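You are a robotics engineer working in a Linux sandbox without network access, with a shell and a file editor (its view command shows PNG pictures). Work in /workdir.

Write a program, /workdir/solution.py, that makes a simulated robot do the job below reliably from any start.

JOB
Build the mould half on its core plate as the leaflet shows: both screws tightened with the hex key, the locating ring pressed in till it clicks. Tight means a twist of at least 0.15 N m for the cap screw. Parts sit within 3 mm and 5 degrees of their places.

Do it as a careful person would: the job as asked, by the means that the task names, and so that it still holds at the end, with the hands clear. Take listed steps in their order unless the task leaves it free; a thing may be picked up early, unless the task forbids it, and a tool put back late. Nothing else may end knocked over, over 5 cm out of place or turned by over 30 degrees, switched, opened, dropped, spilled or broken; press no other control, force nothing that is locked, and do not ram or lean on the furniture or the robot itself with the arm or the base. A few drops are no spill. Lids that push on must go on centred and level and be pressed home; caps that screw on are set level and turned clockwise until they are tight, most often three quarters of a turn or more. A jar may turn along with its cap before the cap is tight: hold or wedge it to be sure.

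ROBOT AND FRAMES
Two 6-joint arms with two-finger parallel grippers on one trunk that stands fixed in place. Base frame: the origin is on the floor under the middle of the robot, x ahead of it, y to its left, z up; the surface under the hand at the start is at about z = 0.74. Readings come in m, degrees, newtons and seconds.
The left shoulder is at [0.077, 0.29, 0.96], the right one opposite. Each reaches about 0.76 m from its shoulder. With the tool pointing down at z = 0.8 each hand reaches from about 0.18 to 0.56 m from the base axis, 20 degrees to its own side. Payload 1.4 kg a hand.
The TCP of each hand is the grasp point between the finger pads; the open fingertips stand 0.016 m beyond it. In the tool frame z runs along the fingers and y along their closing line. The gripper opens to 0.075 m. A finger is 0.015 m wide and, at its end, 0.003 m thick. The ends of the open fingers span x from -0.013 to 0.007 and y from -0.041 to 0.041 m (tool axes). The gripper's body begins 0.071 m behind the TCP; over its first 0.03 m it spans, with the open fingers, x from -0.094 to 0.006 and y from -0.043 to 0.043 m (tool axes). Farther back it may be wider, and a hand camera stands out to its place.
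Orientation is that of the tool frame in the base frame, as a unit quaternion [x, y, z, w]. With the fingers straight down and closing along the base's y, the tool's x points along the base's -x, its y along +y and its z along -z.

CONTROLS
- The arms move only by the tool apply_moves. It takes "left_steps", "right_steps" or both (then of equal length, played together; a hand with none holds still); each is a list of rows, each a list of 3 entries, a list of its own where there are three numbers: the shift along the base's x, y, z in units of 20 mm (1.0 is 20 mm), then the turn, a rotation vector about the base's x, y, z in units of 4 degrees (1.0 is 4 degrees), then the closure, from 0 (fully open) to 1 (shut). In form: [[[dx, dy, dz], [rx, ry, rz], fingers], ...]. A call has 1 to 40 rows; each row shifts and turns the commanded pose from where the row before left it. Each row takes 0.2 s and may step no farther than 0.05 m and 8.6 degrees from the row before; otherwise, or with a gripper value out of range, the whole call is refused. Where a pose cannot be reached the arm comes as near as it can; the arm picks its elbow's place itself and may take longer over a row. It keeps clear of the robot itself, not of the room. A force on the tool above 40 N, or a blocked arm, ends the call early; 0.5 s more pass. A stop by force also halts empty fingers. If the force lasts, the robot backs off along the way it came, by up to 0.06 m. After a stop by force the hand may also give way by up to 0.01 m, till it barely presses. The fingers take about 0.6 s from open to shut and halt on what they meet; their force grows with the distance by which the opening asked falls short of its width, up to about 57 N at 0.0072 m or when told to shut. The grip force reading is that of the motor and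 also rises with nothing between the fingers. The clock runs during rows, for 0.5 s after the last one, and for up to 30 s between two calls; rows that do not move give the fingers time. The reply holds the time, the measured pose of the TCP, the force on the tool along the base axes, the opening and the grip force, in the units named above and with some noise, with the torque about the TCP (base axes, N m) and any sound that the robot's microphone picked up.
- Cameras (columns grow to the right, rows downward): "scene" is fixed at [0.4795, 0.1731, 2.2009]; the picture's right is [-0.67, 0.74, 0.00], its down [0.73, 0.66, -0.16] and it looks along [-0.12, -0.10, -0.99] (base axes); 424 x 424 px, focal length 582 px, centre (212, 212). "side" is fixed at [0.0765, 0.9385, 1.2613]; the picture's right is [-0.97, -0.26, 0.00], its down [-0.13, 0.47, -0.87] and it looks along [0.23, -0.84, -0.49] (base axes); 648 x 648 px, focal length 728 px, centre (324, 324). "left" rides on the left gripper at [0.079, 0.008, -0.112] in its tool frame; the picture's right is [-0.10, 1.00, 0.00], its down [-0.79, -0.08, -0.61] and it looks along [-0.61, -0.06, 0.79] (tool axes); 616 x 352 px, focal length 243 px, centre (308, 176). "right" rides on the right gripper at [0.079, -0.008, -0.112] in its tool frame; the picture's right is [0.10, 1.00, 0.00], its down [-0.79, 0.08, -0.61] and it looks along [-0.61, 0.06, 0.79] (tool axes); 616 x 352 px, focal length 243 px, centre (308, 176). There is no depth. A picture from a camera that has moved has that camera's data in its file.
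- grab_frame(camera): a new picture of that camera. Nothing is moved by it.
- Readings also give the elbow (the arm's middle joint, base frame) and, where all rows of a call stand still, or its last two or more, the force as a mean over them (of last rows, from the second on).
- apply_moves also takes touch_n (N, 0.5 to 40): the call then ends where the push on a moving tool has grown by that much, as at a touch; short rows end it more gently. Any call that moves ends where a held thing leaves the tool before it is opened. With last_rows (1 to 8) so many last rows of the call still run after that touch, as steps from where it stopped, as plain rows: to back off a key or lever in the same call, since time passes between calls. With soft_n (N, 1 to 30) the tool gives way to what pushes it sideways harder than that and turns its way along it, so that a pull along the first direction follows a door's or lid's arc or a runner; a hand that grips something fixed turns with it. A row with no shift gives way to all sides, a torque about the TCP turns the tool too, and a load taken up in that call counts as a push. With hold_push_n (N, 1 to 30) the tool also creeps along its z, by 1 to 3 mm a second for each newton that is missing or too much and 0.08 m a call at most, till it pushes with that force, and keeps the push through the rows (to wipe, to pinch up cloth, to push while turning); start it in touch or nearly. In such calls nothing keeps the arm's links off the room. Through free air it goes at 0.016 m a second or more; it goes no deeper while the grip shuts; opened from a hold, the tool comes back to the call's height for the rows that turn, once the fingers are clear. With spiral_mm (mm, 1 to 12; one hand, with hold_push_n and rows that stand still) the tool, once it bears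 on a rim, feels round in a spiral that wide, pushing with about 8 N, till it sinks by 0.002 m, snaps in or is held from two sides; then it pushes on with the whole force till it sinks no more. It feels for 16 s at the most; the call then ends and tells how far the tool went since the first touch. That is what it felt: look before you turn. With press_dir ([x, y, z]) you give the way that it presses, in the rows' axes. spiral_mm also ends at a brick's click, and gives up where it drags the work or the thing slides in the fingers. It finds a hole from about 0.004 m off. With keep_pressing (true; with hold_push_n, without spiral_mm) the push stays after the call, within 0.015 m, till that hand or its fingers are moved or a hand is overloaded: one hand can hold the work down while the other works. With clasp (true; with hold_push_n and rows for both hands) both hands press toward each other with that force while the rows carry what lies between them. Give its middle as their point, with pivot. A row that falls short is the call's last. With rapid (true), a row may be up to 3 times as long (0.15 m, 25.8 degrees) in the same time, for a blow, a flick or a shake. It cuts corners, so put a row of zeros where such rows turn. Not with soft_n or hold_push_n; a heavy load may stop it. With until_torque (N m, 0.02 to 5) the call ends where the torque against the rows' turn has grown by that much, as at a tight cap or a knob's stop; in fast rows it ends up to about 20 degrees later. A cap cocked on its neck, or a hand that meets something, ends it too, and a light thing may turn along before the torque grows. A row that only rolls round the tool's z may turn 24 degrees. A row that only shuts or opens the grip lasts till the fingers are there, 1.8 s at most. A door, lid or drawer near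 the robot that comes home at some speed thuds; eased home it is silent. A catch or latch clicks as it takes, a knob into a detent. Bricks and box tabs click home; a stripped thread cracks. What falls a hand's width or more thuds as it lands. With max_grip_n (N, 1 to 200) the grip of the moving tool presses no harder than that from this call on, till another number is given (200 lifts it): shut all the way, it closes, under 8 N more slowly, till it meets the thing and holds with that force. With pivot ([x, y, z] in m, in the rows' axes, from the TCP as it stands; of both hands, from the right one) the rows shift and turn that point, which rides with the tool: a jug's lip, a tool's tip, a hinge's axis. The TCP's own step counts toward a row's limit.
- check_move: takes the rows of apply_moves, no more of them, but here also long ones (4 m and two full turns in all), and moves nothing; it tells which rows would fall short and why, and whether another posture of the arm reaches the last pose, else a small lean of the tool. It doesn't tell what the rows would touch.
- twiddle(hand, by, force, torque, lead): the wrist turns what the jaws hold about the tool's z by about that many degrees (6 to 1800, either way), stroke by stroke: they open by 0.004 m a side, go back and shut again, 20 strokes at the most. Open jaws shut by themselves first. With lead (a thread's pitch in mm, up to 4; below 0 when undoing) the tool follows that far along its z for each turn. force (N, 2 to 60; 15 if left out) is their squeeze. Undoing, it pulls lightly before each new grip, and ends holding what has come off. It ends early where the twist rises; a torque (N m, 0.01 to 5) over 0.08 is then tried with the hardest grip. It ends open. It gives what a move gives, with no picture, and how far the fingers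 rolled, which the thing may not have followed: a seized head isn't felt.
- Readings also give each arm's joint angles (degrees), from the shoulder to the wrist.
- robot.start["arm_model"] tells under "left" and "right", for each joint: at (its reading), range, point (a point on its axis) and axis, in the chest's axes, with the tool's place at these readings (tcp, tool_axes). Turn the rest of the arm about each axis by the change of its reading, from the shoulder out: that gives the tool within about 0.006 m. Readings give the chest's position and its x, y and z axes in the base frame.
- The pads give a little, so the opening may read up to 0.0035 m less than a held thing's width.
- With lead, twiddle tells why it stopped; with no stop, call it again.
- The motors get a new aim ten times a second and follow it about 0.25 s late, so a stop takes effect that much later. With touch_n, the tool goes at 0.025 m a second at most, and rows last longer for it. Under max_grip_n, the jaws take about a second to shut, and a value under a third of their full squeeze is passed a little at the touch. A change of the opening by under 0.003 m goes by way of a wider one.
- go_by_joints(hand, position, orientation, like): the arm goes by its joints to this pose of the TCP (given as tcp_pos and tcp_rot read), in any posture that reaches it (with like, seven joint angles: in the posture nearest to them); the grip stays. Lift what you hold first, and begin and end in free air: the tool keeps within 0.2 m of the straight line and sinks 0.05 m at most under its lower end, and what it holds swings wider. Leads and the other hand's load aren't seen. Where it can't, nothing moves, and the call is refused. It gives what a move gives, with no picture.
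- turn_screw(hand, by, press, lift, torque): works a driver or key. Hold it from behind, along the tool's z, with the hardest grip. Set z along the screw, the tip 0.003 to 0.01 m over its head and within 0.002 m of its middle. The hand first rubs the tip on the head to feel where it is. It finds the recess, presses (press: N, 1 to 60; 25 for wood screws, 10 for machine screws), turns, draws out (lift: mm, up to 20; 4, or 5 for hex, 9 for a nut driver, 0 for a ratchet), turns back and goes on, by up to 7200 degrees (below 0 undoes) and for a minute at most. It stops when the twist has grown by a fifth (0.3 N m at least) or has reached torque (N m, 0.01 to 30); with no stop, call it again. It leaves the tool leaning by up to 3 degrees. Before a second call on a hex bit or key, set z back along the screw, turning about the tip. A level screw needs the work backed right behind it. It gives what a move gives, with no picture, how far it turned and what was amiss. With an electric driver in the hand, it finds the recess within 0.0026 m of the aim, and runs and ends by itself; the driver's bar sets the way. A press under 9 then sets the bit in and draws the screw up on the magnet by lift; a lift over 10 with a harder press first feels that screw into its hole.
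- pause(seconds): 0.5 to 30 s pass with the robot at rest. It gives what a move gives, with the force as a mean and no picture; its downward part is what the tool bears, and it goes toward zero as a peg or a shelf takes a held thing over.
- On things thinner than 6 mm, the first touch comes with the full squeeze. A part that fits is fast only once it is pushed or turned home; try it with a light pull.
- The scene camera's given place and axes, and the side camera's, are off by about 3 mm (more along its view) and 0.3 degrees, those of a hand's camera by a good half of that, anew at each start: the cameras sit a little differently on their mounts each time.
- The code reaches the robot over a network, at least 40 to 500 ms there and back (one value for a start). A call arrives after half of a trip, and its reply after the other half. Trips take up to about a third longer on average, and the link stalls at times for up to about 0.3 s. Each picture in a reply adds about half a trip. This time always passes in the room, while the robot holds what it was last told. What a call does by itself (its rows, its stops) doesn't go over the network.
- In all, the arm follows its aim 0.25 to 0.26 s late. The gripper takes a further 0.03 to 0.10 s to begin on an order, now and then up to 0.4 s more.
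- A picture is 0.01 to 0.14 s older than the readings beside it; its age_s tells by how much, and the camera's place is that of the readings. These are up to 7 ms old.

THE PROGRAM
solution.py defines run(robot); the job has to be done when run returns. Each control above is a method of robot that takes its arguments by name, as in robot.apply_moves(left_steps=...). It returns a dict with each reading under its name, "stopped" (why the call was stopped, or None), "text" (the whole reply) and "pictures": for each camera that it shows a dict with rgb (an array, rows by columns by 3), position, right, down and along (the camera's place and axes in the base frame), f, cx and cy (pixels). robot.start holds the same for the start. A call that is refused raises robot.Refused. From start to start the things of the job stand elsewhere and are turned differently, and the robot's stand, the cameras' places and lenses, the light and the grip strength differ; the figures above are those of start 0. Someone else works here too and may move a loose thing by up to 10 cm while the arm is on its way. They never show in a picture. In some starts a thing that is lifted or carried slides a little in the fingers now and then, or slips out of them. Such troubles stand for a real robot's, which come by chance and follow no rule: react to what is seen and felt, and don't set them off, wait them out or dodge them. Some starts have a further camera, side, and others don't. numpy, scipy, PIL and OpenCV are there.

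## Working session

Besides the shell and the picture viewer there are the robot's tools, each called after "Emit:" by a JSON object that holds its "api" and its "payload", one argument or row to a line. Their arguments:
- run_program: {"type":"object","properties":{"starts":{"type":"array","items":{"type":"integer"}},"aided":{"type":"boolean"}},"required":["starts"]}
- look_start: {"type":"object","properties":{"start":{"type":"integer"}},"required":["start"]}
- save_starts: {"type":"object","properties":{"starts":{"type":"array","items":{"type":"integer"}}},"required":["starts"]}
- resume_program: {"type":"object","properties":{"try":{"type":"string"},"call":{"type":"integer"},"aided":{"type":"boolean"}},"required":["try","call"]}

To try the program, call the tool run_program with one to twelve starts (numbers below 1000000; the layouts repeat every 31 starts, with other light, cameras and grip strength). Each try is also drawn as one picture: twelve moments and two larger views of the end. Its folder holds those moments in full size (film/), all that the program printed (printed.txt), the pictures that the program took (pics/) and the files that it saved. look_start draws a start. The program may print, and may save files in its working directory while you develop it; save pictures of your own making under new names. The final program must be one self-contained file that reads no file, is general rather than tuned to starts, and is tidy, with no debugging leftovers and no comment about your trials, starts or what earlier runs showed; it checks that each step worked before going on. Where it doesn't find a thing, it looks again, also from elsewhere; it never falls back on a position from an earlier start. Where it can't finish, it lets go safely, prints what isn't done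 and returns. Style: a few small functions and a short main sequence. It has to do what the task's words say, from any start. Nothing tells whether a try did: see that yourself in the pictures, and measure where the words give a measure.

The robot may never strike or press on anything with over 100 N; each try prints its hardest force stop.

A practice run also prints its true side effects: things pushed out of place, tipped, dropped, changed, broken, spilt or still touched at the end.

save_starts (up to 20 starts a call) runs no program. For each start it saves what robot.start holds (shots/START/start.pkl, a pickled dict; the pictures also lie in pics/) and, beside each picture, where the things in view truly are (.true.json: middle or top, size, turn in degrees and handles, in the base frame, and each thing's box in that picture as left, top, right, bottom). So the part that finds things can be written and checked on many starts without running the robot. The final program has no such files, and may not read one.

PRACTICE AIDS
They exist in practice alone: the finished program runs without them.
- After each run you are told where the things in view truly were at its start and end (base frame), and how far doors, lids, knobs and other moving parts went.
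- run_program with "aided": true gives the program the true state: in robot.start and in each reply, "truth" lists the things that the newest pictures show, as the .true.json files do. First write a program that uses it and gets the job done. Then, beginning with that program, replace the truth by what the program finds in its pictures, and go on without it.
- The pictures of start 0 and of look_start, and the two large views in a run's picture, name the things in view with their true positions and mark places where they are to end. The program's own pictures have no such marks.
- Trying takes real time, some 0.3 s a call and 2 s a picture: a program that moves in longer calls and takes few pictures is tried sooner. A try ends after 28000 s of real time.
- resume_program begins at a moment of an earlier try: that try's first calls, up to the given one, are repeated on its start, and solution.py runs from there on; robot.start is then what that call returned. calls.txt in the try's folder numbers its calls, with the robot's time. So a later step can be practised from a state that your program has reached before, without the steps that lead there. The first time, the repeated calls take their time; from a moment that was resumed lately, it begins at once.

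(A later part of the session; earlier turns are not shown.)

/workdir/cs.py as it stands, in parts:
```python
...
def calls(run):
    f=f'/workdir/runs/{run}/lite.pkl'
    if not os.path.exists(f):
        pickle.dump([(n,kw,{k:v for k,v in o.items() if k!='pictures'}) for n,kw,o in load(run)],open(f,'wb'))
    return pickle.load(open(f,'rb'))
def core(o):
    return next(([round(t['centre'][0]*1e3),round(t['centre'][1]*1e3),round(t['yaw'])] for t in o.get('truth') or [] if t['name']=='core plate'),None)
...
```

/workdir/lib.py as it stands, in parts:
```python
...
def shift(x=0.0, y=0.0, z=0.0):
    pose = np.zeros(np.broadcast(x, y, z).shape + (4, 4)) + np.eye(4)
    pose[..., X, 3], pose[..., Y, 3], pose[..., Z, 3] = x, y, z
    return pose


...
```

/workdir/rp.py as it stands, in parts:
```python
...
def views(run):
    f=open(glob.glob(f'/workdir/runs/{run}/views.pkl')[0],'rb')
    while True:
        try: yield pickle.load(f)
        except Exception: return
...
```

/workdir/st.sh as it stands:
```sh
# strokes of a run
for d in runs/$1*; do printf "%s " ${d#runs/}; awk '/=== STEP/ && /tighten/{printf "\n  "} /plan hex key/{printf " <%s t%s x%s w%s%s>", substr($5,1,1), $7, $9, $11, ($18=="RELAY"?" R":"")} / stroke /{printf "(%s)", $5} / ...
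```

```bash
cd /workdir && cat src/j_screw.py src/k_main.py build.py dev.py x_main.py
```

```text
# ---------------------------------------------------------------- turning the screws

SOCKET, PITCH, HOME = 5.5, 1.25, 16.8
TIGHT = 0.32  # N m as read: the twist that the job asks for, and more than the joints' friction on top
SPANS = (186, 126, 66)  # whole sixths of a turn and the key's play in the socket


def socket_of(screw):
    """Where the key's tip stands when it is in a screw."""
    return shift(*(screw.pose @ shift(z=screw.shape.top - SOCKET))[:3, 3])


def is_in(key, screw):
    x, y, z = gap(socket_of(screw), key.pose)[:3]
    log('  in?', np.array([x, y, z]))
    return -4.2 < z < 2.7 and np.hypot(x, y) < 5


def best_stroke(screw, arm, grip, terrain):
    """The price of the best stroke with the key, the yaw at which it starts, and how far it turns."""
    yaws = np.arange(360, 0, -3)
    prices = np.tile(access(arm, terrain, socket_of(screw) @ turn(Z, yaws), grip, 14)[:, 0], 2)
    poor_view = 25 * (grip.width > 60) + 25 * (grip.pose[Z, X] > -0.45) + 5 * (grip.pose[Z, X] < -0.88)
    options = []
    for span in SPANS:
        worst = np.lib.stride_tricks.sliding_window_view(prices, span // 3 + 1)[:len(yaws)].max(1)
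        options.append((worst.min() + poor_view + 2000 / span - 10, yaws[worst.argmin()], span))
    return min(options)


def turning(arm, foot, angles, force):
    """The path that turns the key clockwise about its tip, pressing it down."""
    return [arm.pressing(arm.tool.joints_for(foot @ turn(Z, -angle) @ inv(arm.held.local)), foot[:3, 3], force)
            for angle in angles]


def key_angle(arm, foot):
    return (30 - gap(foot, arm.held.pose)[5]) % 360 - 30


def key_twist(arm):
    return abs(arm.reply[arm.name + '_moment'][Z])


def sweep(arm, foot, end, force):
    """Turns the key on to an angle, and in small steps once it meets resistance; True if the screw is tight.

    The first row is a plain turn, since it sets the axis for the stop on torque.
    """
    start = key_angle(arm, foot) + 8
    path = [arm.tool.joints_for(foot @ turn(Z, -5) @ inv(foot) @ arm.tool.pose_at(arm.aim + arm.lead))]
    path += turning(arm, foot, np.linspace(start, end, int(abs(end - start) / 5) + 2), force)
    try:
        arm.follow(path, np.arange(len(path)) > 0, until_torque=0.7 * TIGHT)
        if key_twist(arm) < TIGHT / 2:
            return False
    except Stopped as stop:
        if 'torque' not in str(stop):
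            raise
    for angle in key_angle(arm, foot) + np.arange(1.2, 14, 1.2):
        arm.follow(turning(arm, foot, [angle] * 3, 4))
        log('  twist %.0f' % angle, arm.reply[arm.name + '_moment'])
        if key_twist(arm) > TIGHT:
            return True
    return False


def land(arm, foot):
    """Sets the key's tip on the screw's head and presses lightly."""
    path = arm.straight(foot @ shift(z=SOCKET - 2) @ inv(arm.held.local), 3)
    arm.follow([*path, *(arm.pressing(path[-1], foot[:3, 3], force) for force in (0.8, 1.6, 2.5, 2.5))])


def turn_back(arm, foot):
    """Draws the key out of the screw and turns it back above it."""
    angle, lift = key_angle(arm, foot) - 5, SOCKET + 8
    path = turning(arm, foot, [angle + 3, angle], 0)
    arm.follow(path + [turning(arm, foot @ shift(z=height), [angle], 0)[0] for height in np.linspace(3, lift + 1, 4)])
    for _ in range(2):
        if gap(foot, arm.held.pose)[Z] < SOCKET + 3:
            log('  sticks', gap(foot, arm.held.pose))
            arm.rise(10, 5)
    arm.settle(glide([arm.aim] + turning(arm, foot @ shift(z=lift), np.linspace(angle, 0, 12), 0), 30))


def stroke(arm, screw, foot, span, aligned):
    """Puts the key into a screw and turns it; tells whether it went in and whether the screw is tight.

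    A key whose flats are aligned with the socket's is wiggled in; any other is turned on the head till it drops in.
    """
    land(arm, foot)
    direct, tight = is_in(arm.held, screw), False
    if aligned and not direct:
        wiggle(arm, foot, 3, 3.2)
    if not direct and not is_in(arm.held, screw):
        tight = sweep(arm, foot @ shift(z=SOCKET - 2), 62, 3.2)
    went_in = is_in(arm.held, screw)
    if went_in:
        tight = tight or sweep(arm, foot @ shift(z=-1), span, 2)
        screw.local = shift(z=max(-PITCH * (span - 6) / 360, HOME - screw.local[Z, 3])) @ screw.local
    log('STROKE', 0, 1 - went_in, 'direct' if direct else 'search', 'screw', screw.local[:3, 3], 'end', gap(foot, arm.held.pose)[:3], went_in and tight)
    turn_back(arm, foot)
    return went_in, went_in and tight


def tighten(world, screw):
    """Turns a screw with the hex key, stroke by stroke, till it is tight."""
    arm = fetch(world, world.named('hex key'), lambda *way: best_stroke(screw, *way)[0])
    key, (_, start, span) = arm.held, best_stroke(screw, arm, arm.hold, world.terrain())
    log('stroke', _, start, span)
    gripped, misses, turned = key.local, 0, 0

    def foot():
        if not screw.known:
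            raise Moved('the mould is not where it was')
        return socket_of(screw) @ turn(Z, start)
    screw.doubt(spread_of((0.2, 0.2, 1.5, 0.1, 0.1, 0)))
    while turned < 3000:
        if abs(key_angle(arm, foot())) > 10 or norm(gap(foot(), key.pose)[:2]) > 20:
            arm.travel(shift(z=SOCKET + 20) @ foot() @ inv(key.local))
        key.doubt(spread_of((0.4, 0.05, 0.4, 0.3, 0.8 + misses / 2, 0.3), arm.hold.pinch))
        screw.doubt(spread_of((0.1, 0.1, 0.3 + misses, 0.1, 0.1, 0)))
        post_watcher(arm, key.pose[:3, 3])
        line_up(arm, foot, SOCKET + 8)
        arm.other.park()
        log('  key', gap(gripped, key.local))
        aside = shift(*RANDOM.normal(0, 0.3 * misses, 2))
        went_in, tight = stroke(arm, screw, foot() @ aside, span, turned > 0 and not misses)
        if tight:
            return check_screw(arm, screw)
        misses, turned = 0 if went_in else misses + 1, turned + went_in * span
        if misses == 3 and span > SPANS[-1]:
            start, span = start - 60, span - 60
        if misses == 6 or norm(gap(gripped, key.local)[:3]) > 12:
            raise Trouble('the hex key needs a new grip')
    raise Trouble('the cap screw does not get tight')


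def check_screw(arm, screw):
    """Sees that a screw's head has come down on the clamp plate; the last twist may have turned the mould."""
    core = screw.parent
    core.doubt(spread_of((3, 3, 0, 0, 0, 5)))
    arm.world.look(arm)
    post_watcher(arm, arm.held.pose[:3, 3])
    screw.put(core, shift(*screw.local[:2, 3], HOME), IN_HOLE)
    arm.world.look(arm if arm.other.parked else arm.other, screw, [jammed(screw, 9)], discover=False)
    arm.other.park()
    log('  screw ends', screw.seen, screw.local[:3, 3], screw.match and np.array(screw.match[2:]))
    if screw.local[Z, 3] > HOME + 2:
        raise Trouble('the cap screw sticks before it is down')


# ---------------------------------------------------------------- the job

STACK = ('core insert', 'support plate', 'return spring', 'pin retainer', 'sprue puller', 'ejector pin',
         'ejector plate', 'spacer block', 'clamp plate', 'cap screw')


def get_bearings(world):
    """Finds the things and learns the arms' errors."""
    world.look()
    park_arms(world)
    for thing in world.known():
        thing.lost = bool(thing.match and thing.match.share < 0.85 and not thing.parent)
    world.look()
    for arm in world.arms:
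        large = [t for t in world.known() if t.shape.size[X] > 100 and t is not world.leaflet]
        if large:
            mark = min(large, key=lambda t: norm((t.pose - arm.tool.shoulder)[:2, 3]) - 250 * (t is world.core))
            calibrate(arm, carry(mark.pose, mark.shape.solids[0]).mean(0))
        survey(arm)
    search(world, lambda: all(thing.known for thing in world.things[1:]))
    world.spots = np.array([flat(t.pose[:3, 3]) for t in world.known() if t is not world.leaflet])


def install(world, name, seat):
    """Puts one part into its seat on the core plate and sees that it sits there."""
    spare, core = [thing for thing in world.named(name) if not thing.fitted], world.core
    slack = 7 if name in ('cap screw', 'locating ring') else 2.2
    for _ in range(4):
        find(world, spare)
        there = [thing for thing in spare if thing.sits(core, seat, 99)]
        for thing in there:
            if thing.sits(core, seat, 12) and not thing.sits(core, seat, slack):
                press(world, thing, 5)
            thing.fitted = thing.sits(core, seat, slack)
            if thing.fitted:
                return
        fit(fetch(world, there or spare, seating(spare[0], core, seat)), core, seat)
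    raise Trouble(f'the {name} does not sit in its place')


def press_ring(world):
    """Sets the locating ring in and presses it till it has clicked; if it won't, it is set in anew."""
    ring, core = world.named('locating ring')[0], world.core
    seat = ring.kind.seats[0]
    for force in (12, 17, 22):
        ring.fitted = False
        install(world, ring.name, seat)
        press(world, ring, force)
        if ring.seen is False:
            ring.lose()
        elif 'snap' in world.sounds or 'click' in world.sounds:
            return
    fit(fetch(world, [ring], seating(ring, core, seat)), core, seat)
    raise Trouble('the locating ring does not click')


def persist(world, step, *arguments):
    """Tries a step several times; True once it has worked."""
    for attempt in range(6):
        world.setbacks = attempt
        try:
            if attempt:
                free_hands(world)
                peer(world, world.core.pose[:3, 3])
            step(world, *arguments)
            return True
        except (Trouble, world.robot.Refused) as trouble:
            log('TROUBLE')
            print(trouble)
    return False


def run(robot):
    world = World(robot)
    steps = [('finding the parts', get_bearings)]
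    steps += [(f'fitting the {name}', install, name, seat) for name in STACK for seat in KINDS[name].seats]
    steps += [('tightening a cap screw', tighten, screw) for screw in world.named('cap screw')]
    steps += [('putting the hex key back', free_hands), ('pressing the locating ring in', press_ring)]
    while steps and persist(world, *steps[0][1:]):
        steps.pop(0)
    persist(world, free_hands)
    persist(world, park_arms)
    print('Not done: ' + ', '.join(step[0] for step in steps) if steps else 'The mould half is built.')
import sys,glob,time,re
src=''.join(open(f).read() for f in sorted(glob.glob('/workdir/src/[a-y]_*.py'))).rstrip()+'\n'
open('/workdir/lib.py','w').write(src+'\n\ndef log(*a): print(*a)\n')
open('/workdir/bak/%s.py'%time.strftime('%d%H%M%S'),'w').write(src)
if sys.argv[1:]==['final']:
    open('/workdir/solution.py','w').write(re.sub(r'(?m)^ *log\(.*\n','',src))
elif len(sys.argv)>1:
    open('/workdir/solution.py','w').write(src+''.join('\n\n'+open(f).read() for f in sys.argv[1:]))
import pickle, sys, time, traceback, os
np.set_printoptions(precision=2, suppress=True, linewidth=200)
cv2.setNumThreads(1)
class Rec:
    """dev: records all calls"""
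    def __init__(s, robot):
        s.r = robot; s.start = robot.start; s.Refused = robot.Refused; s.f = open('rec.pkl', 'wb'); s.n = 0; s.truth = robot.start.get('truth')
        pickle.dump(('start', {}, robot.start), s.f)
    def __getattr__(s, name):
        def call(**kw):
            out = getattr(s.r, name)(**kw); s.n += 1
            pickle.dump((name, kw, out), s.f); s.f.flush()
            if out.get('truth'): s.truth = out['truth']
            if s.n > CAP[0]: raise KeyboardInterrupt
            return out
        return call
def devrun(main):
    look = World.look
    def noted(w, arm=None, *a, **k):
        p = look(w, arm, *a, **k); cam = arm.camera if arm else w.overhead
        with open('views.pkl', 'ab') as f:
            pickle.dump((REC[0].n, arm and arm.name, arm and (arm.opening, inv(cam.pose) @ arm.tool.pose), cam.pose, [(t.name, inv(cam.pose) @ t.pose, bool(arm and t is arm.held), t.seen, t.match and t.match[2:], getattr(t.parent, 'name', None)) for t in w.known()]), f)
        return p
    World.look = noted
    def run(robot):
        keep = sys.stdout; sys.stdout = open('out.txt', 'w', buffering=1); t = time.time(); r = REC[0] = Rec(robot)
        try: main(r)
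        except BaseException: traceback.print_exc(file=sys.stdout)
        print('END calls', r.n, 'real %.0f cpu %.0f' % (time.time() - t, time.process_time()))
        sys.stdout = keep
    return run
REC = [None]; CAP = [2200]
def log(*a):
    print('[%d]' % (REC[0].n if REC[0] else 0), *a)
def save_state(w, step):
    U = w.belief.unknowns; ref = lambda p: None if p is None else ('tool', [a.tool for a in w.arms].index(p)) if isinstance(p, Tool) else ('u', U.index(p))
    d = dict(step=step, cov=w.belief.cov, spots=w.spots, arms=[{k: getattr(a, k) for k in ('aim', 'closure', 'bias')} | dict(held=ref(a.held), hold=a.hold and tuple(a.hold)) for a in w.arms],
             U=[{k: (ref(v) if k == 'parent' else {ref(b): s for b, s in v.items()} if k == 'holes' else v) for k, v in vars(u).items() if k in ('value', 'local', 'parent', 'lost', 'fallen', 'fitted', 'holes')} for u in U])
    pickle.dump(d, open('state_%02d_%d.pkl' % (step, REC[0].n), 'wb'))
def load_state(w, d):
    U = w.belief.unknowns; de = lambda r: r and (w.arms[r[1]].tool if r[0] == 'tool' else U[r[1]])
    w.belief.cov, w.spots = d['cov'], d['spots']
    for u, s in zip(U, d['U']): vars(u).update({k: (de(v) if k == 'parent' else {de(b): x for b, x in v.items()} if k == 'holes' else v) for k, v in s.items()})
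    for a, s in zip(w.arms, d['arms']): vars(a).update(s); a.held = de(a.held); a.hold = a.hold and Grip(*a.hold)
STATE = None
_persist = persist; STEP = [0]
def persist(w, *a):
    STEP[0] += 1
    if STATE and STEP[0] <= STATE['step']:
        if STEP[0] == 1: load_state(w, STATE)
        return True
    log('=== STEP', STEP[0], a[0].__name__, a[1] if len(a) > 1 and isinstance(a[1], str) else '', 't=%.0f' % max(x.reply['time'] for x in w.arms))
    ok = _persist(w, *a); save_state(w, STEP[0]); return ok
run = devrun(run)
```

```bash
cd /workdir && sh st.sh 016; grep -h "screw ends" runs/016*/out.txt | cut -c1-90
```

```text
016_start62 
   <r t45 x0 w16>(126)ssDDDxsDDDDDDsssDT
   <r t52 x0 w16>(66)sDDDDDDDDDDDxxDDDDDDDDDDDDDxsxsD! <r t58 x0 w16>(66)DDDDT
016_start63 !
   <r t38 x0 w16>(126)xsDsDsssDsDsDx! <r t30 x0 w16>(126)xsDsDT
  (66)DDDDDDDDDsDDDDDDDDDDDDDssDDsDDDT
016_start64 
   <r t30 x0 w16>(186)sDDsDDDsDDDT
  (126)DDDDsDDDDDDsDDDDT
016_start65 
   <r t58 x0 w16>(126)DDDDDDDDDDDDDDDDT
  (126)xsDDDDDDDDD! <r t30 x0 w16>(126)sDDsDDDT
016_start67 !!
   <r t52 x0 w16>(126)sDDDDDDDDDDDDDDDT
  (126)sDDDDDDDDDDDDDDDT!
016_start69 !
   <r t45 x0 w16>(126)sDDDDDDDDDDDDDDDT
  (126)xxDxsxxxDDDDDDDsDDDDDDDDDDxDDDDDDT
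016_start70 !
   <r t52 x0 w16>(126)sDDDDDDDDxDDDDDDDT
  (126)DDDDDDDDDDDDDsDDT
016_start71 
   <r t30 x0 w16>(126)sDDDDDsDDDDDDDDsT
  (126)xxxDDDDDDDDDDDDDDDDDDDDDDDDDDDDDT
016_start73 !
   <r t30 x0 w16>(126)sDDDDDDDDDDDDDDDT
   <r t58 x0 w16>(126)sDDDDDDDDDDDDDDDT
016_start75 
   <r t38 x0 w16>(126)sDDDDDsDDDDDDDDDT
  (126)ssDsDDDDDDDDDDDDT
016_start76 !!!!
   <r t38 x0 w16>(126)sDDDDDDDDDDDDDDDT
  (126)DDDsDDDsDDsxxDDDsT
016_start77 !
   <r t38 x0 w16>(126)sDDsDDDsDsDDDsDDT
  (126)xxsDsDDDDDsDDDsDDDT
[724]   screw ends True [72.82  0.05 16.74] [0.88 0.31 1.68]
[1354]   screw ends True [-72.12  -1.64  16.8 ] [0.74 0.31 2.61]
[866]   screw ends True [73.34  0.92 16.77] [0.81 0.31 0.68]
[1260]   screw ends True [-74.52   1.23  16.68] [0.76 0.31 1.27]
[639]   screw ends True [73.58 -0.03 16.8 ] [0.72 0.31 0.07]
[844]   screw ends True [-75.07   0.05  16.82] [0.71 0.31 0.7 ]
[717]   screw ends True [74.43 -0.23 16.77] [0.78 0.31 0.04]
[980]   screw ends True [-73.66   0.98  16.88] [0.73 0.22 1.84]
[790]   screw ends True [74.84 -0.   16.89] [0.47 0.31 0.52]
[959]   screw ends True [-74.9    0.21  16.59] [0.63 0.31 1.06]
[851]   screw ends True [74.6   1.61 16.83] [0.84 0.22 2.12]
[1287]   screw ends True [-75.39   0.37  17.04] [0.8  0.31 1.92]
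[784]   screw ends True [73.83 -1.14 16.94] [0.8  0.31 2.6 ]
[977]   screw ends True [-74.31   0.12  16.87] [0.85 0.31 0.24]
[705]   screw ends True [73.26  0.21 16.77] [0.71 0.31 0.27]
[1061]   screw ends True [-74.72   1.35  16.53] [0.9  0.22 4.43]
[733]   screw ends True [73.42  0.32 16.71] [0.9  0.31 1.31]
[944]   screw ends True [-74.09   0.39  16.61] [0.9  0.31 0.67]
[785]   screw ends True [73.91  1.   16.83] [0.75 0.31 0.57]
[981]   screw ends True [-74.38   1.24  16.95] [0.87 0.31 0.97]
[794]   screw ends True [74.4   0.85 17.02] [0.81 0.31 1.56]
[1016]   screw ends True [-74.25   1.34  17.05] [0.58 0.32 2.23]
[735]   screw ends True [73.09  0.41 16.72] [0.76 0.31 0.88]
[945]   screw ends True [-75.02   0.47  16.75] [0.7  0.31 0.85]
```

```bash
cd /workdir && cat cs.py lg.sh; ls runs/016_start67 | head -50 | tr '\n' ' '
```

```text
"""cs.py: caches the calls of runs without pictures -> calls(run)"""
from rp import *
def calls(run):
    f=f'/workdir/runs/{run}/lite.pkl'
    if not os.path.exists(f):
        pickle.dump([(n,kw,{k:v for k,v in o.items() if k!='pictures'}) for n,kw,o in load(run)],open(f,'wb'))
    return pickle.load(open(f,'rb'))
def core(o):
    return next(([round(t['centre'][0]*1e3),round(t['centre'][1]*1e3),round(t['yaw'])] for t in o.get('truth') or [] if t['name']=='core plate'),None)
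if __name__=='__main__':
    C=calls(sys.argv[1])
    for i in range(int(sys.argv[2]),int(sys.argv[3])+1):
        n,kw,o=C[i]; a='left' if 'left_steps' in kw or kw.get('camera')=='left' else 'right'
        print(i,n[:4],len(kw.get(a+'_steps',[])),{k:v for k,v in kw.items() if 'steps' not in k and k!='camera'} or '',o.get('time'),o.get('stopped') or '',o.get(a+'_ft_force',''),o.get(a+'_moment',''),o.get('heard',''),core(o) or '')
# lg.sh run from to
awk -v a=$2 -v b=$3 '/^\[/{n=substr($1,2)+0} n>=a&&n<=b' runs/$1/out.txt | sed 's/  */ /g; s/\[ /[/g; s/ \]/]/g' | sed -E 's/(-?[0-9]+\.[0-9])[0-9]+/\1/g' | cut -c1-${4:-110}
calls.txt film film.png out.txt pics printed.txt rec.pkl solution.py state_01_29.pkl state_02_52.pkl state_03_76.pkl state_04_95.pkl state_05_113.pkl state_06_132.pkl state_07_153.pkl state_08_174.pkl state_09_192.pkl state_10_215.pkl state_11_237.pkl state_12_259.pkl state_13_284.pkl state_14_308.pkl state_15_331.pkl state_16_483.pkl state_17_507.pkl state_18_524.pkl state_19_550.pkl state_20_583.pkl state_21_790.pkl state_22_959.pkl state_23_974.pkl state_24_1014.pkl state_25_1014.pkl state_26_1015.pkl views.pkl 
```

```bash
cd /workdir && python - <<'E'
from cs import *
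C=calls('016_start67')
last=None
for i,(n,kw,o) in enumerate(C):
    c=core(o)
    if c and (last is None or abs(np.array(c)-last).max()>1):
        print(i,c); last=np.array(c)
E
sh lg.sh 016_start67 331 485 120 | head -90
```

```text
0 [407, -15, 81]
379 [415, -14, 72]
[331] left True [0.8 0.7 5.4] [-0.2 -0.3 -0.5 0.2 -0.3 -0.1]
[331] === STEP 16 install spacer block t=606
[331] plan spacer block left tilt 38 x 0 w 56 price 4.7 take 2.9 use 1.0 
[338] width 55.5 [-0.0 0.9 -1.9 0.1 0.0 -0.0]
[341] SLIP [532.0 209.4 848.2] stopped in row 9 (left hand): the held thing left the tool; the commanded pose is now the
[341] TROUBLE
the spacer block slipped out of the fingers
[347] jolt spacer block [4.8 3.1 -1.3 0.0 0.0 -6.7] [0.4 0.8]
[347] found spacer block [531.5 249.8 767.9] -0.0 [0.9 1. 4.2]
[347] plan spacer block left tilt -85 x 0 w 24 price 25.3 take 1.2 use 1.5 RELAY [309.1 -11.5 768.]
[349] confirm True [0.7 0.7 1.2] [-1.4 -0.0 0.1 0. 0.1 -0.]
[353] width 23.6 [-2.3 -0.0 -0.1 -0.2 0.1 -0.2]
[355] hold True [0.4 0.2 0.2] [0.0 -0.3 -0.0 -0.3 -0.1 -0.0]
[359] LOST core plate [0.4 0.6 1.1]
[364] found spacer block [308.0 -10.0 767.9] -0.0 [0.8 1. 4.3]
[364] left True [0.8 1. 4.3] [1.1 -0.0 1.3 0.0 -0.7 0.]
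[367] found core plate [396.8 -21.6 740.] 1.0 [0.8 0.8 0.2]
[367] plan spacer block left tilt 52 x 0 w 24 price 16.9 take 8.5 use 2.1 
[376] width 23.8 [0.3 0.6 -0.5 0.1 0.0 -0.0]
[378] hold False [0.3 0.9 13.0] [-0. -0.1 0.0 -0.0 0. -0.]
[380] hold False [0.3 0.7 10.6] [0. 0. 0.0 -0. 0. -0.]
[382] hold False [0.6 0.7 60.0] [0. 0. -0. 0. -0. 0.]
[384] hold False [0.3 0.7 9.2] [0. -0. -0. -0. 0. 0.]
[386] jolt spacer block [0.6 -1.0 4.4 -1.1 -0.1 0.4] [0.4 0.5]
[386] hold True [0.5 0.7 11.9] [0.6 -1.0 4.4 -1.1 -0.1 0.3]
[388] hold True [0.5 0.7 0.1] [-0.0 0.1 0.0 0. 0.0 0.0]
[388] line 4 [0.1 -0.4 0.5 -0.0 -0.2 -0.0]
[389] sink to 63 [0.4 0.8 71.6 0.6 -0.1 0.2]
[390] wiggled [0.3 -0.3 71.0 0.0 -0.2 -0.1]
[391] sink to 63 [0.1 0.4 70.6 0.6 0.0 -0.0]
[392] wiggled [1.4 -0.6 71.0 0.0 -0.1 -0.3]
[393] sink to 64 [1.3 -0.2 70.6 0.3 -0.0 -0.3]
[394] wiggled [-0.1 0.1 71.0 0.4 -0.2 -0.0]
[395] sink to 64 [0.6 -0.0 70.8 0.5 -0.1 -0.2]
[396] wiggled [0.3 -0.3 71. 0.1 -0.1 -0.1]
[397] sink to 64 [-0.0 0.4 70.7 0.6 0.0 -0.2]
[398] wiggled [0.5 -0.2 70.9 0.4 -0.1 0.0]
[405] sink to 63 [3.2 6.0 71.8 1.6 -0.6 0.3]
[406] wiggled [1.1 1.6 72.6 0.5 -0.2 0.0]
[407] sink to 63 [2.9 6.7 72.0 1.6 -0.4 0.3]
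[408] wiggled [0.9 2.1 72.6 0.6 -0.2 0.1]
[409] sink to 66 [2.6 4.2 72.3 1.2 -0.4 0.0]
[410] wiggled [0.2 1.3 72.5 0.7 0.0 0.3]
[411] sink to 66 [1.3 5.1 72.3 1.5 -0.2 0.5]
[412] wiggled [0.5 1.8 72.9 0.6 -0.0 0.1]
[413] sink to 66 [1.4 5.5 72. 1.5 -0.2 0.3]
[414] wiggled [0.6 -1.7 70.8 -0.0 0.1 -0.2]
[415] sink to 63 [0.5 -1.5 70.6 0.3 0.3 -0.2]
[416] wiggled [0.3 -1.7 70.7 0.0 0.1 -0.2]
[417] sink to 64 [0.2 -1.3 70.4 0.2 0.3 -0.1]
[418] wiggled [0.2 -1.5 70.9 0.1 0.2 0.0]
[419] sink to 64 [0.3 -1.3 70.5 0.3 0.4 -0.1]
[420] wiggled [0.5 -1.4 70.8 0.3 0.2 0.2]
[421] sink to 64 [0.5 -1.2 70.5 0.4 0.5 -0.1]
[422] wiggled [0.8 -1.3 70.8 0.4 0.2 0.0]
[429] sink to 63 [1.5 2.4 70.7 0.9 -0.1 -0.1]
[430] wiggled [0.6 1.9 71.1 0.5 -0.1 0.0]
[431] sink to 63 [0.8 2.8 70.5 1.0 -0.1 0.0]
[432] wiggled [0.7 1.6 71.0 0.5 -0.1 0.0]
[433] sink to 64 [0.6 2.6 70.7 0.9 -0.0 0.1]
[434] wiggled [0.7 1.7 71.0 0.6 -0.1 -0.0]
[435] sink to 64 [0.9 2.7 70.7 0.9 -0.1 -0.0]
[436] wiggled [0.9 2.0 71. 0.6 -0.2 -0.2]
[437] sink to 64 [0.8 2.6 70.6 1.0 -0.1 -0.3]
[438] wiggled [1.7 1.3 70.9 0.7 -0.0 -0.1]
[440] TROUBLE
the spacer block does not go in
[444] jolt core plate [1.3 -7.2 0.1 0.0 -0.0 -10.1] [0.2 0.6]
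[444] LOST locating ring [0.1 0.5 0.0]
[452] left True [0.8 0.7 34.0] [3.3 26.4 -0.0 0. 0. -1.1]
[455] found locating ring [520.8 -61.2 739.9] 1.0 [0.8 0.8 0.7]
[455] plan spacer block right tilt 30 x 0 w 56 price 2.9 take 1.0 use 1.7 
[463] width 55.8 [-0.5 -0.1 0.6 0.1 -0.0 0.0]
[473] line 3 [-0.7 0.2 -0.7 0.0 0.2 -0.0]
[474] sink to 63 [-0.4 -0.0 62.0 0.0 -0.0 -0.1]
[475] sink to 37 [0.5 0.8 37.1 -0.1 -0.2 -0.0]
[476] sink to 12 [1.1 0.9 11.2 -0.1 -0.4 -0.1]
[477] sink to -1 [1.2 0.6 7.7 -0.3 -0.5 -0.2]
[478] wiggled [-0.1 -0.8 2.9 -0.4 -0.2 0.0]
[479] sink to -1 [1.0 0.3 0.1 -0.3 -0.2 0.1]
[483] left True [0.8 0.5 0.9] [0.0 0.1 0.0 -0.2 0.1 -0.1]
[483] === STEP 17 install spacer block t=980
[483] plan spacer block left tilt 30 x 0 w 56 price 4.1 take 1.6 use 0.7 
```

```bash
cd /workdir && python cs.py 016_start67 366 381 | cut -c1-150; cat sv.py; python sv.py 016_start67:369 016_start67:373 016_start67:378 016_start67:380
```

```text
366 appl 19  692.9  [0.1, 0.2, 0.1] [-0.01, 0.03, -0.02]  [407, -15, 81]
367 grab 0  None     [407, -15, 81]
368 appl 18  702.6  [-0.5, 1.9, -1.3] [-0.05, -0.01, -0.03]  [407, -15, 81]
369 appl 20  707.2  [-0.6, 1.1, 1.3] [0.0, -0.01, -0.01]  [407, -15, 81]
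370 grab 0  None     [407, -15, 81]
371 appl 13  710.8  [-0.4, -0.1, -0.3] [0.02, -0.02, 0.02]  [407, -15, 81]
372 grab 0  None     [407, -15, 81]
373 appl 10  713.7  [0.3, 0.8, 0.0] [0.02, 0.0, -0.02]  [407, -15, 81]
374 grab 0  None     [407, -15, 81]
375 appl 13  717.2  [-0.8, 0.8, 2.1] [0.0, 0.03, -0.03]  [407, -15, 81]
376 appl 3  718.4  [-0.5, 0.5, 0.2] [-0.04, 0.03, 0.02]  [407, -15, 81]
377 appl 6  720.3  [0.0, -1.1, 0.4] [-0.01, -0.08, -0.06]  [407, -15, 81]
378 grab 0  None     [407, -15, 81]
379 appl 31  727.4  [-7.5, 4.5, -0.7] [-0.02, 0.38, -0.11]  [415, -14, 72]
380 grab 0  None     [415, -14, 72]
381 appl 13  731.0  [-0.3, 0.3, -1.8] [0.01, 0.03, 0.0]  [415, -14, 72]
"""sv.py run:n ... : the nearest earlier view of each, whole, with beliefs"""
from rp import *
ims=[]; raw='-raw' in sys.argv; top='-top' in sys.argv
for a in sys.argv[1:]:
    if ':' not in a: continue
    run,n=a.split(':'); v=[v for v in views(run) if v[0]<=int(n)][-1]; p=blocked(pics(run,[v[0]])[v[0]],v); k=4 if top else 2
    im=draw(p,[] if raw else [(j,KINDS[t[0]].shape,t[1]) for j,t in enumerate(v[4])],k)
    if top: im=im[:200*k,208*k:408*k].copy()
    cv2.putText(im,f'{run[9:]}:{v[0]}',(5,35),0,1.2,(0,255,255),2); ims.append(im)
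mont(ims,'v/a.png',min(len(ims),3 if top else 2),.65 if len(ims)>1 else 1)
```

View /workdir/v/a.png

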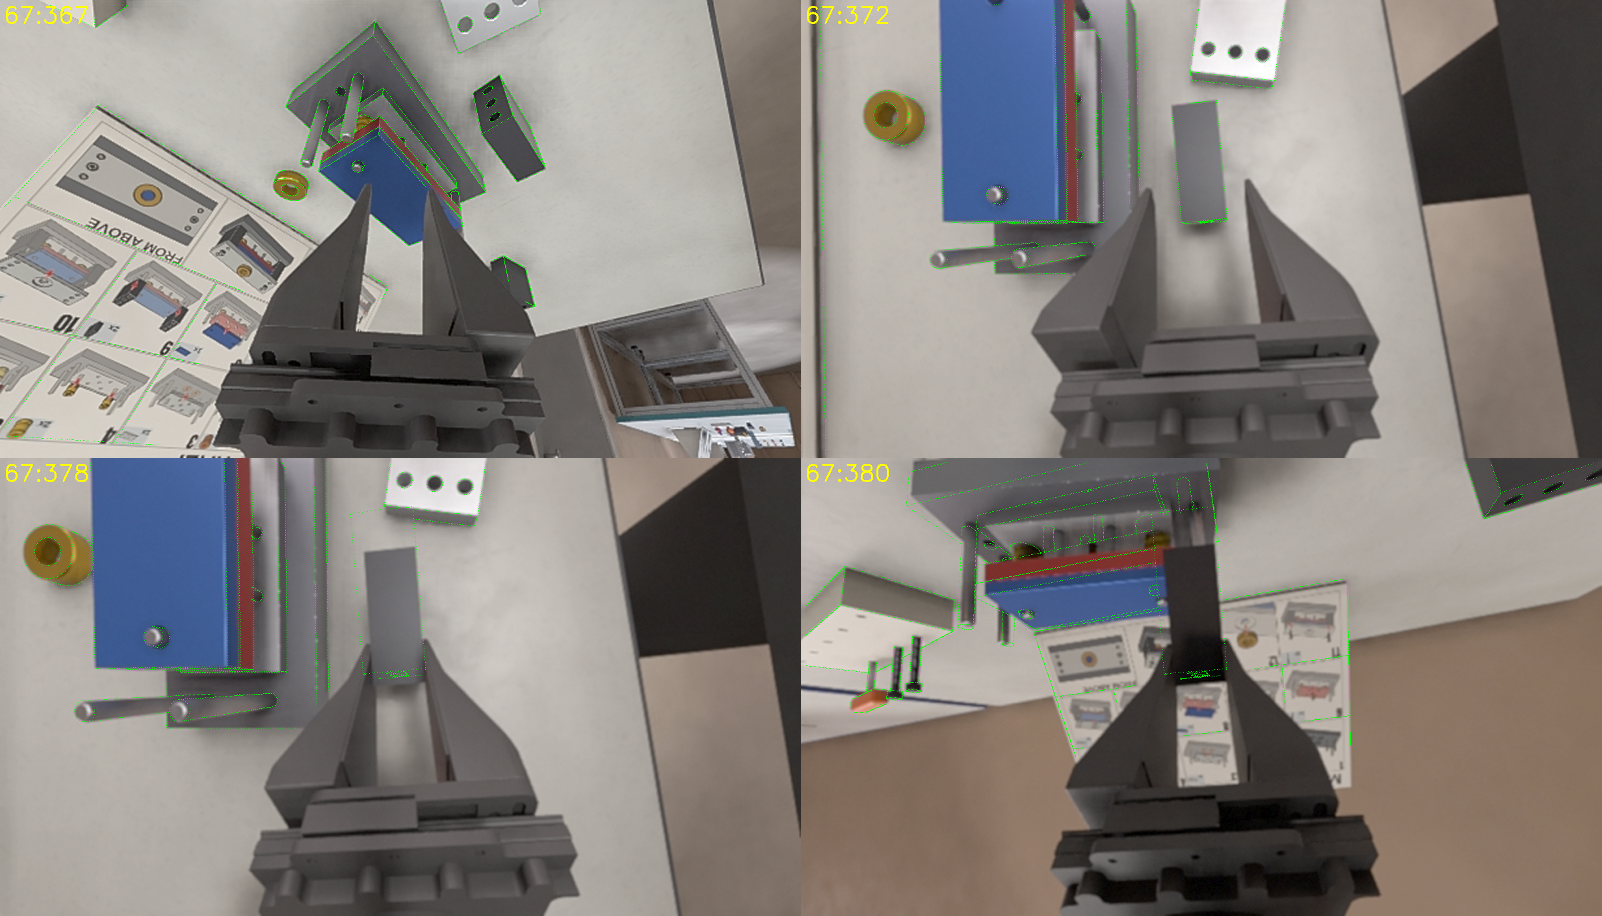

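```bash
cd /workdir && python - <<'E'
from cs import *
np.set_printoptions(precision=1,suppress=True)
C=calls('016_start67'); V={v[0]:v for v in views('016_start67')}
for i in (372,374,376,377,378,379,380,382,386,388):
    n,kw,o=C[i]
    print(i,[(np.array(t['centre'])*1e3,np.array(t['size'])*1e3,t['yaw'],{k:v for k,v in t.items() if k not in('centre','size','yaw','name','box','boxes')}) for t in o.get('truth') or [] if t['name'].startswith('spacer') and t['centre'][1]<0.1 and t['centre'][1]>-0.2])
    if i in V:
        v=V[i]
        for t in v[4]:
            if t[0]=='spacer block' and (t[2] or i<376): p=v[3]@t[1]; print('    belief',(p@shift(z=31))[:3,3],p[:3,2])
E
```

```text
372 []
    belief [311.1  20.7 768. ] [ 0.1  1.  -0. ]
    belief [442.7 257.9 771.2] [ 0. -0.  1.]
374 []
    belief [311.1  20.7 768. ] [ 0.1  1.  -0. ]
    belief [442.7 257.9 771.2] [ 0. -0.  1.]
376 []
377 []
378 []
    belief [311.   23.1 793. ] [0.1 1.  0. ]
379 []
380 []
    belief [363.   60.7 861. ] [ 0.2 -0.1  1. ]
382 []
    belief [445.1  48.5 909.1] [-0.1  0.   1. ]
386 []
    belief [407.3  50.3 877.9] [0. 0. 1.]
388 []
    belief [408.2  51.8 872.6] [0. 0. 1.]
```

```bash
cd /workdir && sh lg.sh 016_start76 3 14 200 | cut -c1-200; python - <<'E'
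from cs import *
C=calls('016_start76')
for i in (9,11,12):
    n,kw,o=C[i]; print(i,n,len(kw.get('left_steps',[])),o.get('text','')[:900] if i==11 else (o.get('left_tcp_pos'),o.get('left_joint angles')))
E
```

```text
[4] found clamp plate [260.3 -146.9 740.] 1.0 [0.7 1. 0.]
[4] found pin retainer [290.7 1.7 740.] 1.0 [0.9 1. 0.0]
[10] BEWILDERED 4
[10] jolt rack [-4.4 2.9 -0.5 -0.0 0.1 -0.8] [0.4 0.7]
[11] TROUBLE
the left arm was stopped in row 12 (left hand): the arm was blocked; the commanded pose is now the measured one
9 apply_moves 23 ([0.4855, -0.0013, 0.8719], [25.8, 70.2, 0.0, 23.2, 85.0, 45.5, -79.0])
11 apply_moves 12 time: 30.8
left_tcp_pos: [0.3348, 0.026, 0.9161]
left_tcp_rot: [0.39, 0.872, -0.112, 0.276]
left_ft_force: [-2.8, 1.0, -2.1]
left_moment: [-0.03, -0.04, 0.0]
left_gripper_width: 0.075
left_finger_force: 0.0
left_joint angles: [45.0, 6.4, 0.0, 116.7, 22.3, 89.4, -2.9]
left_elbow: [0.0946, 0.2651, 1.2214]
right_tcp_pos: [0.1299, -0.5615, 1.0108]
right_tcp_rot: [0.605, 0.791, -0.055, 0.069]
right_ft_force: [-0.2, 0.3, -0.5]
right_moment: [0.0, -0.01, 0.0]
right_gripper_width: 0.0751
right_finger_force: 0.1
right_joint angles: [-75.0, 0.3, 0.0, 96.4, 73.1, 90.1, -0.2]
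right_elbow: [0.0652, -0.3196, 1.2258]
left joints allow a turn about the tool's z of: [120.0, -120.0]
chest position: [-0.0, 0.0002, 0.96]
chest axes: [[1.0, 0.0, 0.0], [0.0, 1.0, 0.0], [0.0, 0.0, 1.0]]
stops so far: 1
stopped in row 12 (left hand): the arm was blocked; the commanded pose is now the measured one
12 apply_moves 20 ([0.1306, 0.5595, 1.0098], [-74.7, 0.0, 0.0, 96.9, 73.1, 90.2, 0.3])
```

```bash
cd /workdir && sh lg.sh 016_start76 485 575 100 | grep -v wiggled | awk 'NR<14 || /plan|left|TROUBLE|hold|jolt|found/' | head -40; echo; sh lg.sh 016_start69 485 580 100 | grep -v wiggled | awk 'NR<14 || /plan|left|TROUBLE|hold|jolt|found/' | head -40
```

```text
[487] left True [0.7 0.3 0.3] [0.0 -0.0 0.0 0.2 0. -0.0]
[487] === STEP 20 install cap screw t=916
[487] plan cap screw right tilt 10 x 0 w 12 price 0.4 take 0.2 use 0.2 
[493] width 11.6 [-0.2 -0.6 -0.8 0.0 0.2 -0.0]
[495] hold True [0.8 0.8 2.5] [-0.8 1.3 -0.1 1.0 0.3 0.]
[499] jolt cap screw [-6.2 -0.8 0.5 -0.5 4.0 0.0] [0.5 0.8]
[499] hold True [0.8 0.8 8.0] [-6.1 -0.8 0.1 -0.5 4.0 0.0]
[502] sink to 68 [-0.4 0.1 74. 0.0 -0.0 0.0]
[504] sink to 68 [-0.4 0.6 73.9 -0.2 -0.4 -0.0]
[506] sink to 68 [0.4 -0.0 73.8 -0.1 -0.5 0.0]
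[508] sink to 68 [0.3 1.1 74.0 0.1 -0.4 0.0]
[510] sink to 68 [-0.1 0.3 73.8 0.0 -0.3 -0.2]
[515] hold True [0.6 0.8 2.5] [5.4 0.7 0.1 0.5 -3.6 0.]
[517] jolt cap screw [-4.5 -1.1 0.5 -0.7 2.9 0.0] [0.5 0.7]
[517] hold True [0.7 0.8 4.4] [-4.4 -1.1 0.2 -0.7 2.9 0.0]
[533] hold True [0.8 0.8 2.0] [-4.4 -0.1 0.4 -0.1 2.7 -0.0]
[549] TROUBLE
[551] hold True [0.8 0.8 4.5] [7.4 0.9 0.1 0.6 -4.8 0.0]
[562] left True [0.8 0.7 0.7] [0.0 0.1 0.1 -0.1 0.2 0.0]
[564] plan cap screw right tilt 0 x 0 w 12 price 1.7 take 0.4 use 1.2 
[572] hold True [0.8 0.8 1.7] [-0.8 0.2 -0.0 0.1 -0.0 0.]

[485] sink to 0 [-1.2 0.5 0.0 -0.1 -0.1 -0.1]
[489] left True [0.7 0.3 1.0] [-0.0 -0.0 0.1 0.2 -0.3 -0.0]
[489] === STEP 20 install cap screw t=998
[489] plan cap screw right tilt 10 x 0 w 12 price 0.5 take 0.2 use 0.2 
[495] width 11.6 [-1.5 -0.9 0.5 -0.0 0.2 -0.1]
[503] jolt cap screw [-6.3 -1.0 0.6 -0.6 4.0 -0.] [0.7 0.8]
[503] hold True [0.8 0.8 8.2] [-6.1 -1.0 0.2 -0.6 4.0 -0.]
[505] line 3 [-0.4 -0.3 -0.4 -0.1 0.0 -0.1]
[506] sink to 68 [0.4 -0.0 74.2 -0.1 -0.3 -0.0]
[508] sink to 68 [0.5 1.0 74.6 -0.0 -0.5 0.1]
[510] sink to 68 [-0.4 0.2 74.1 0.0 -0.3 -0.1]
[512] sink to 68 [-0.4 1.7 74.2 0.0 -0.4 0.1]
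[514] sink to 68 [0.5 1. 74.1 0.0 -0.5 0.1]
[519] hold True [0.8 0.8 1.3] [-2.2 -0.0 0.3 -0. 1.2 -0.0]
[535] hold True [0.8 0.8 1.0] [-2.2 -0.1 0.4 -0.0 1.2 0.0]
[537] hold True [0.7 0.8 1.3] [-1.5 -0.0 0.3 -0.0 0.7 -0.]
[551] TROUBLE
[553] hold True [0.8 0.8 7.7] [9.5 1.2 0.2 0.8 -6.2 0.0]
[564] left True [0.8 0.7 2.4] [-0.0 0.3 0.1 -0.4 0.1 0.0]
[566] plan cap screw right tilt 10 x 0 w 12 price 1.3 take 0.2 use 1.1 
[576] hold True [0.8 0.8 0.6] [-0.1 -0.8 -0.0 -0.5 0.0 0.]
[578] jolt cap screw [-0.4 -0.6 0.2 -0.5 0.0 0.0] [0.7 0.8]
[578] hold True [0.8 0.8 0.5] [-0.3 -0.6 0.1 -0.5 0.0 0.0]
```

```bash
cd /workdir && cat cv.py; python sv.py 016_start76:497 016_start76:499 016_start76:501 016_start69:501 016_start69:503 016_start69:505 -top
```

```text
"""cv.py NAME run:n ... : crops round a thing, raw and with belief"""
from rp import *
ims=[]; name=sys.argv[1]; pad=float(os.environ.get('PAD',1.5))
for a in sys.argv[2:]:
    run,n=a.split(':'); v=[v for v in views(run) if v[0]<=int(n)][-1]; p=blocked(pics(run,[v[0]])[v[0]],v)
    t=min((t for t in v[4] if t[0]==name),key=lambda t:norm(t[1][:3,3]))
    im=np.vstack([crop(p,KINDS[name].shape,t[1],300,o,pad=pad) for o in (False,True)])
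    cv2.putText(im,f'{run[9:]}:{v[0]}',(5,25),0,.8,(0,255,255),2); ims.append(im)
mont(ims,'v/a.png',min(len(ims),5),1)
```

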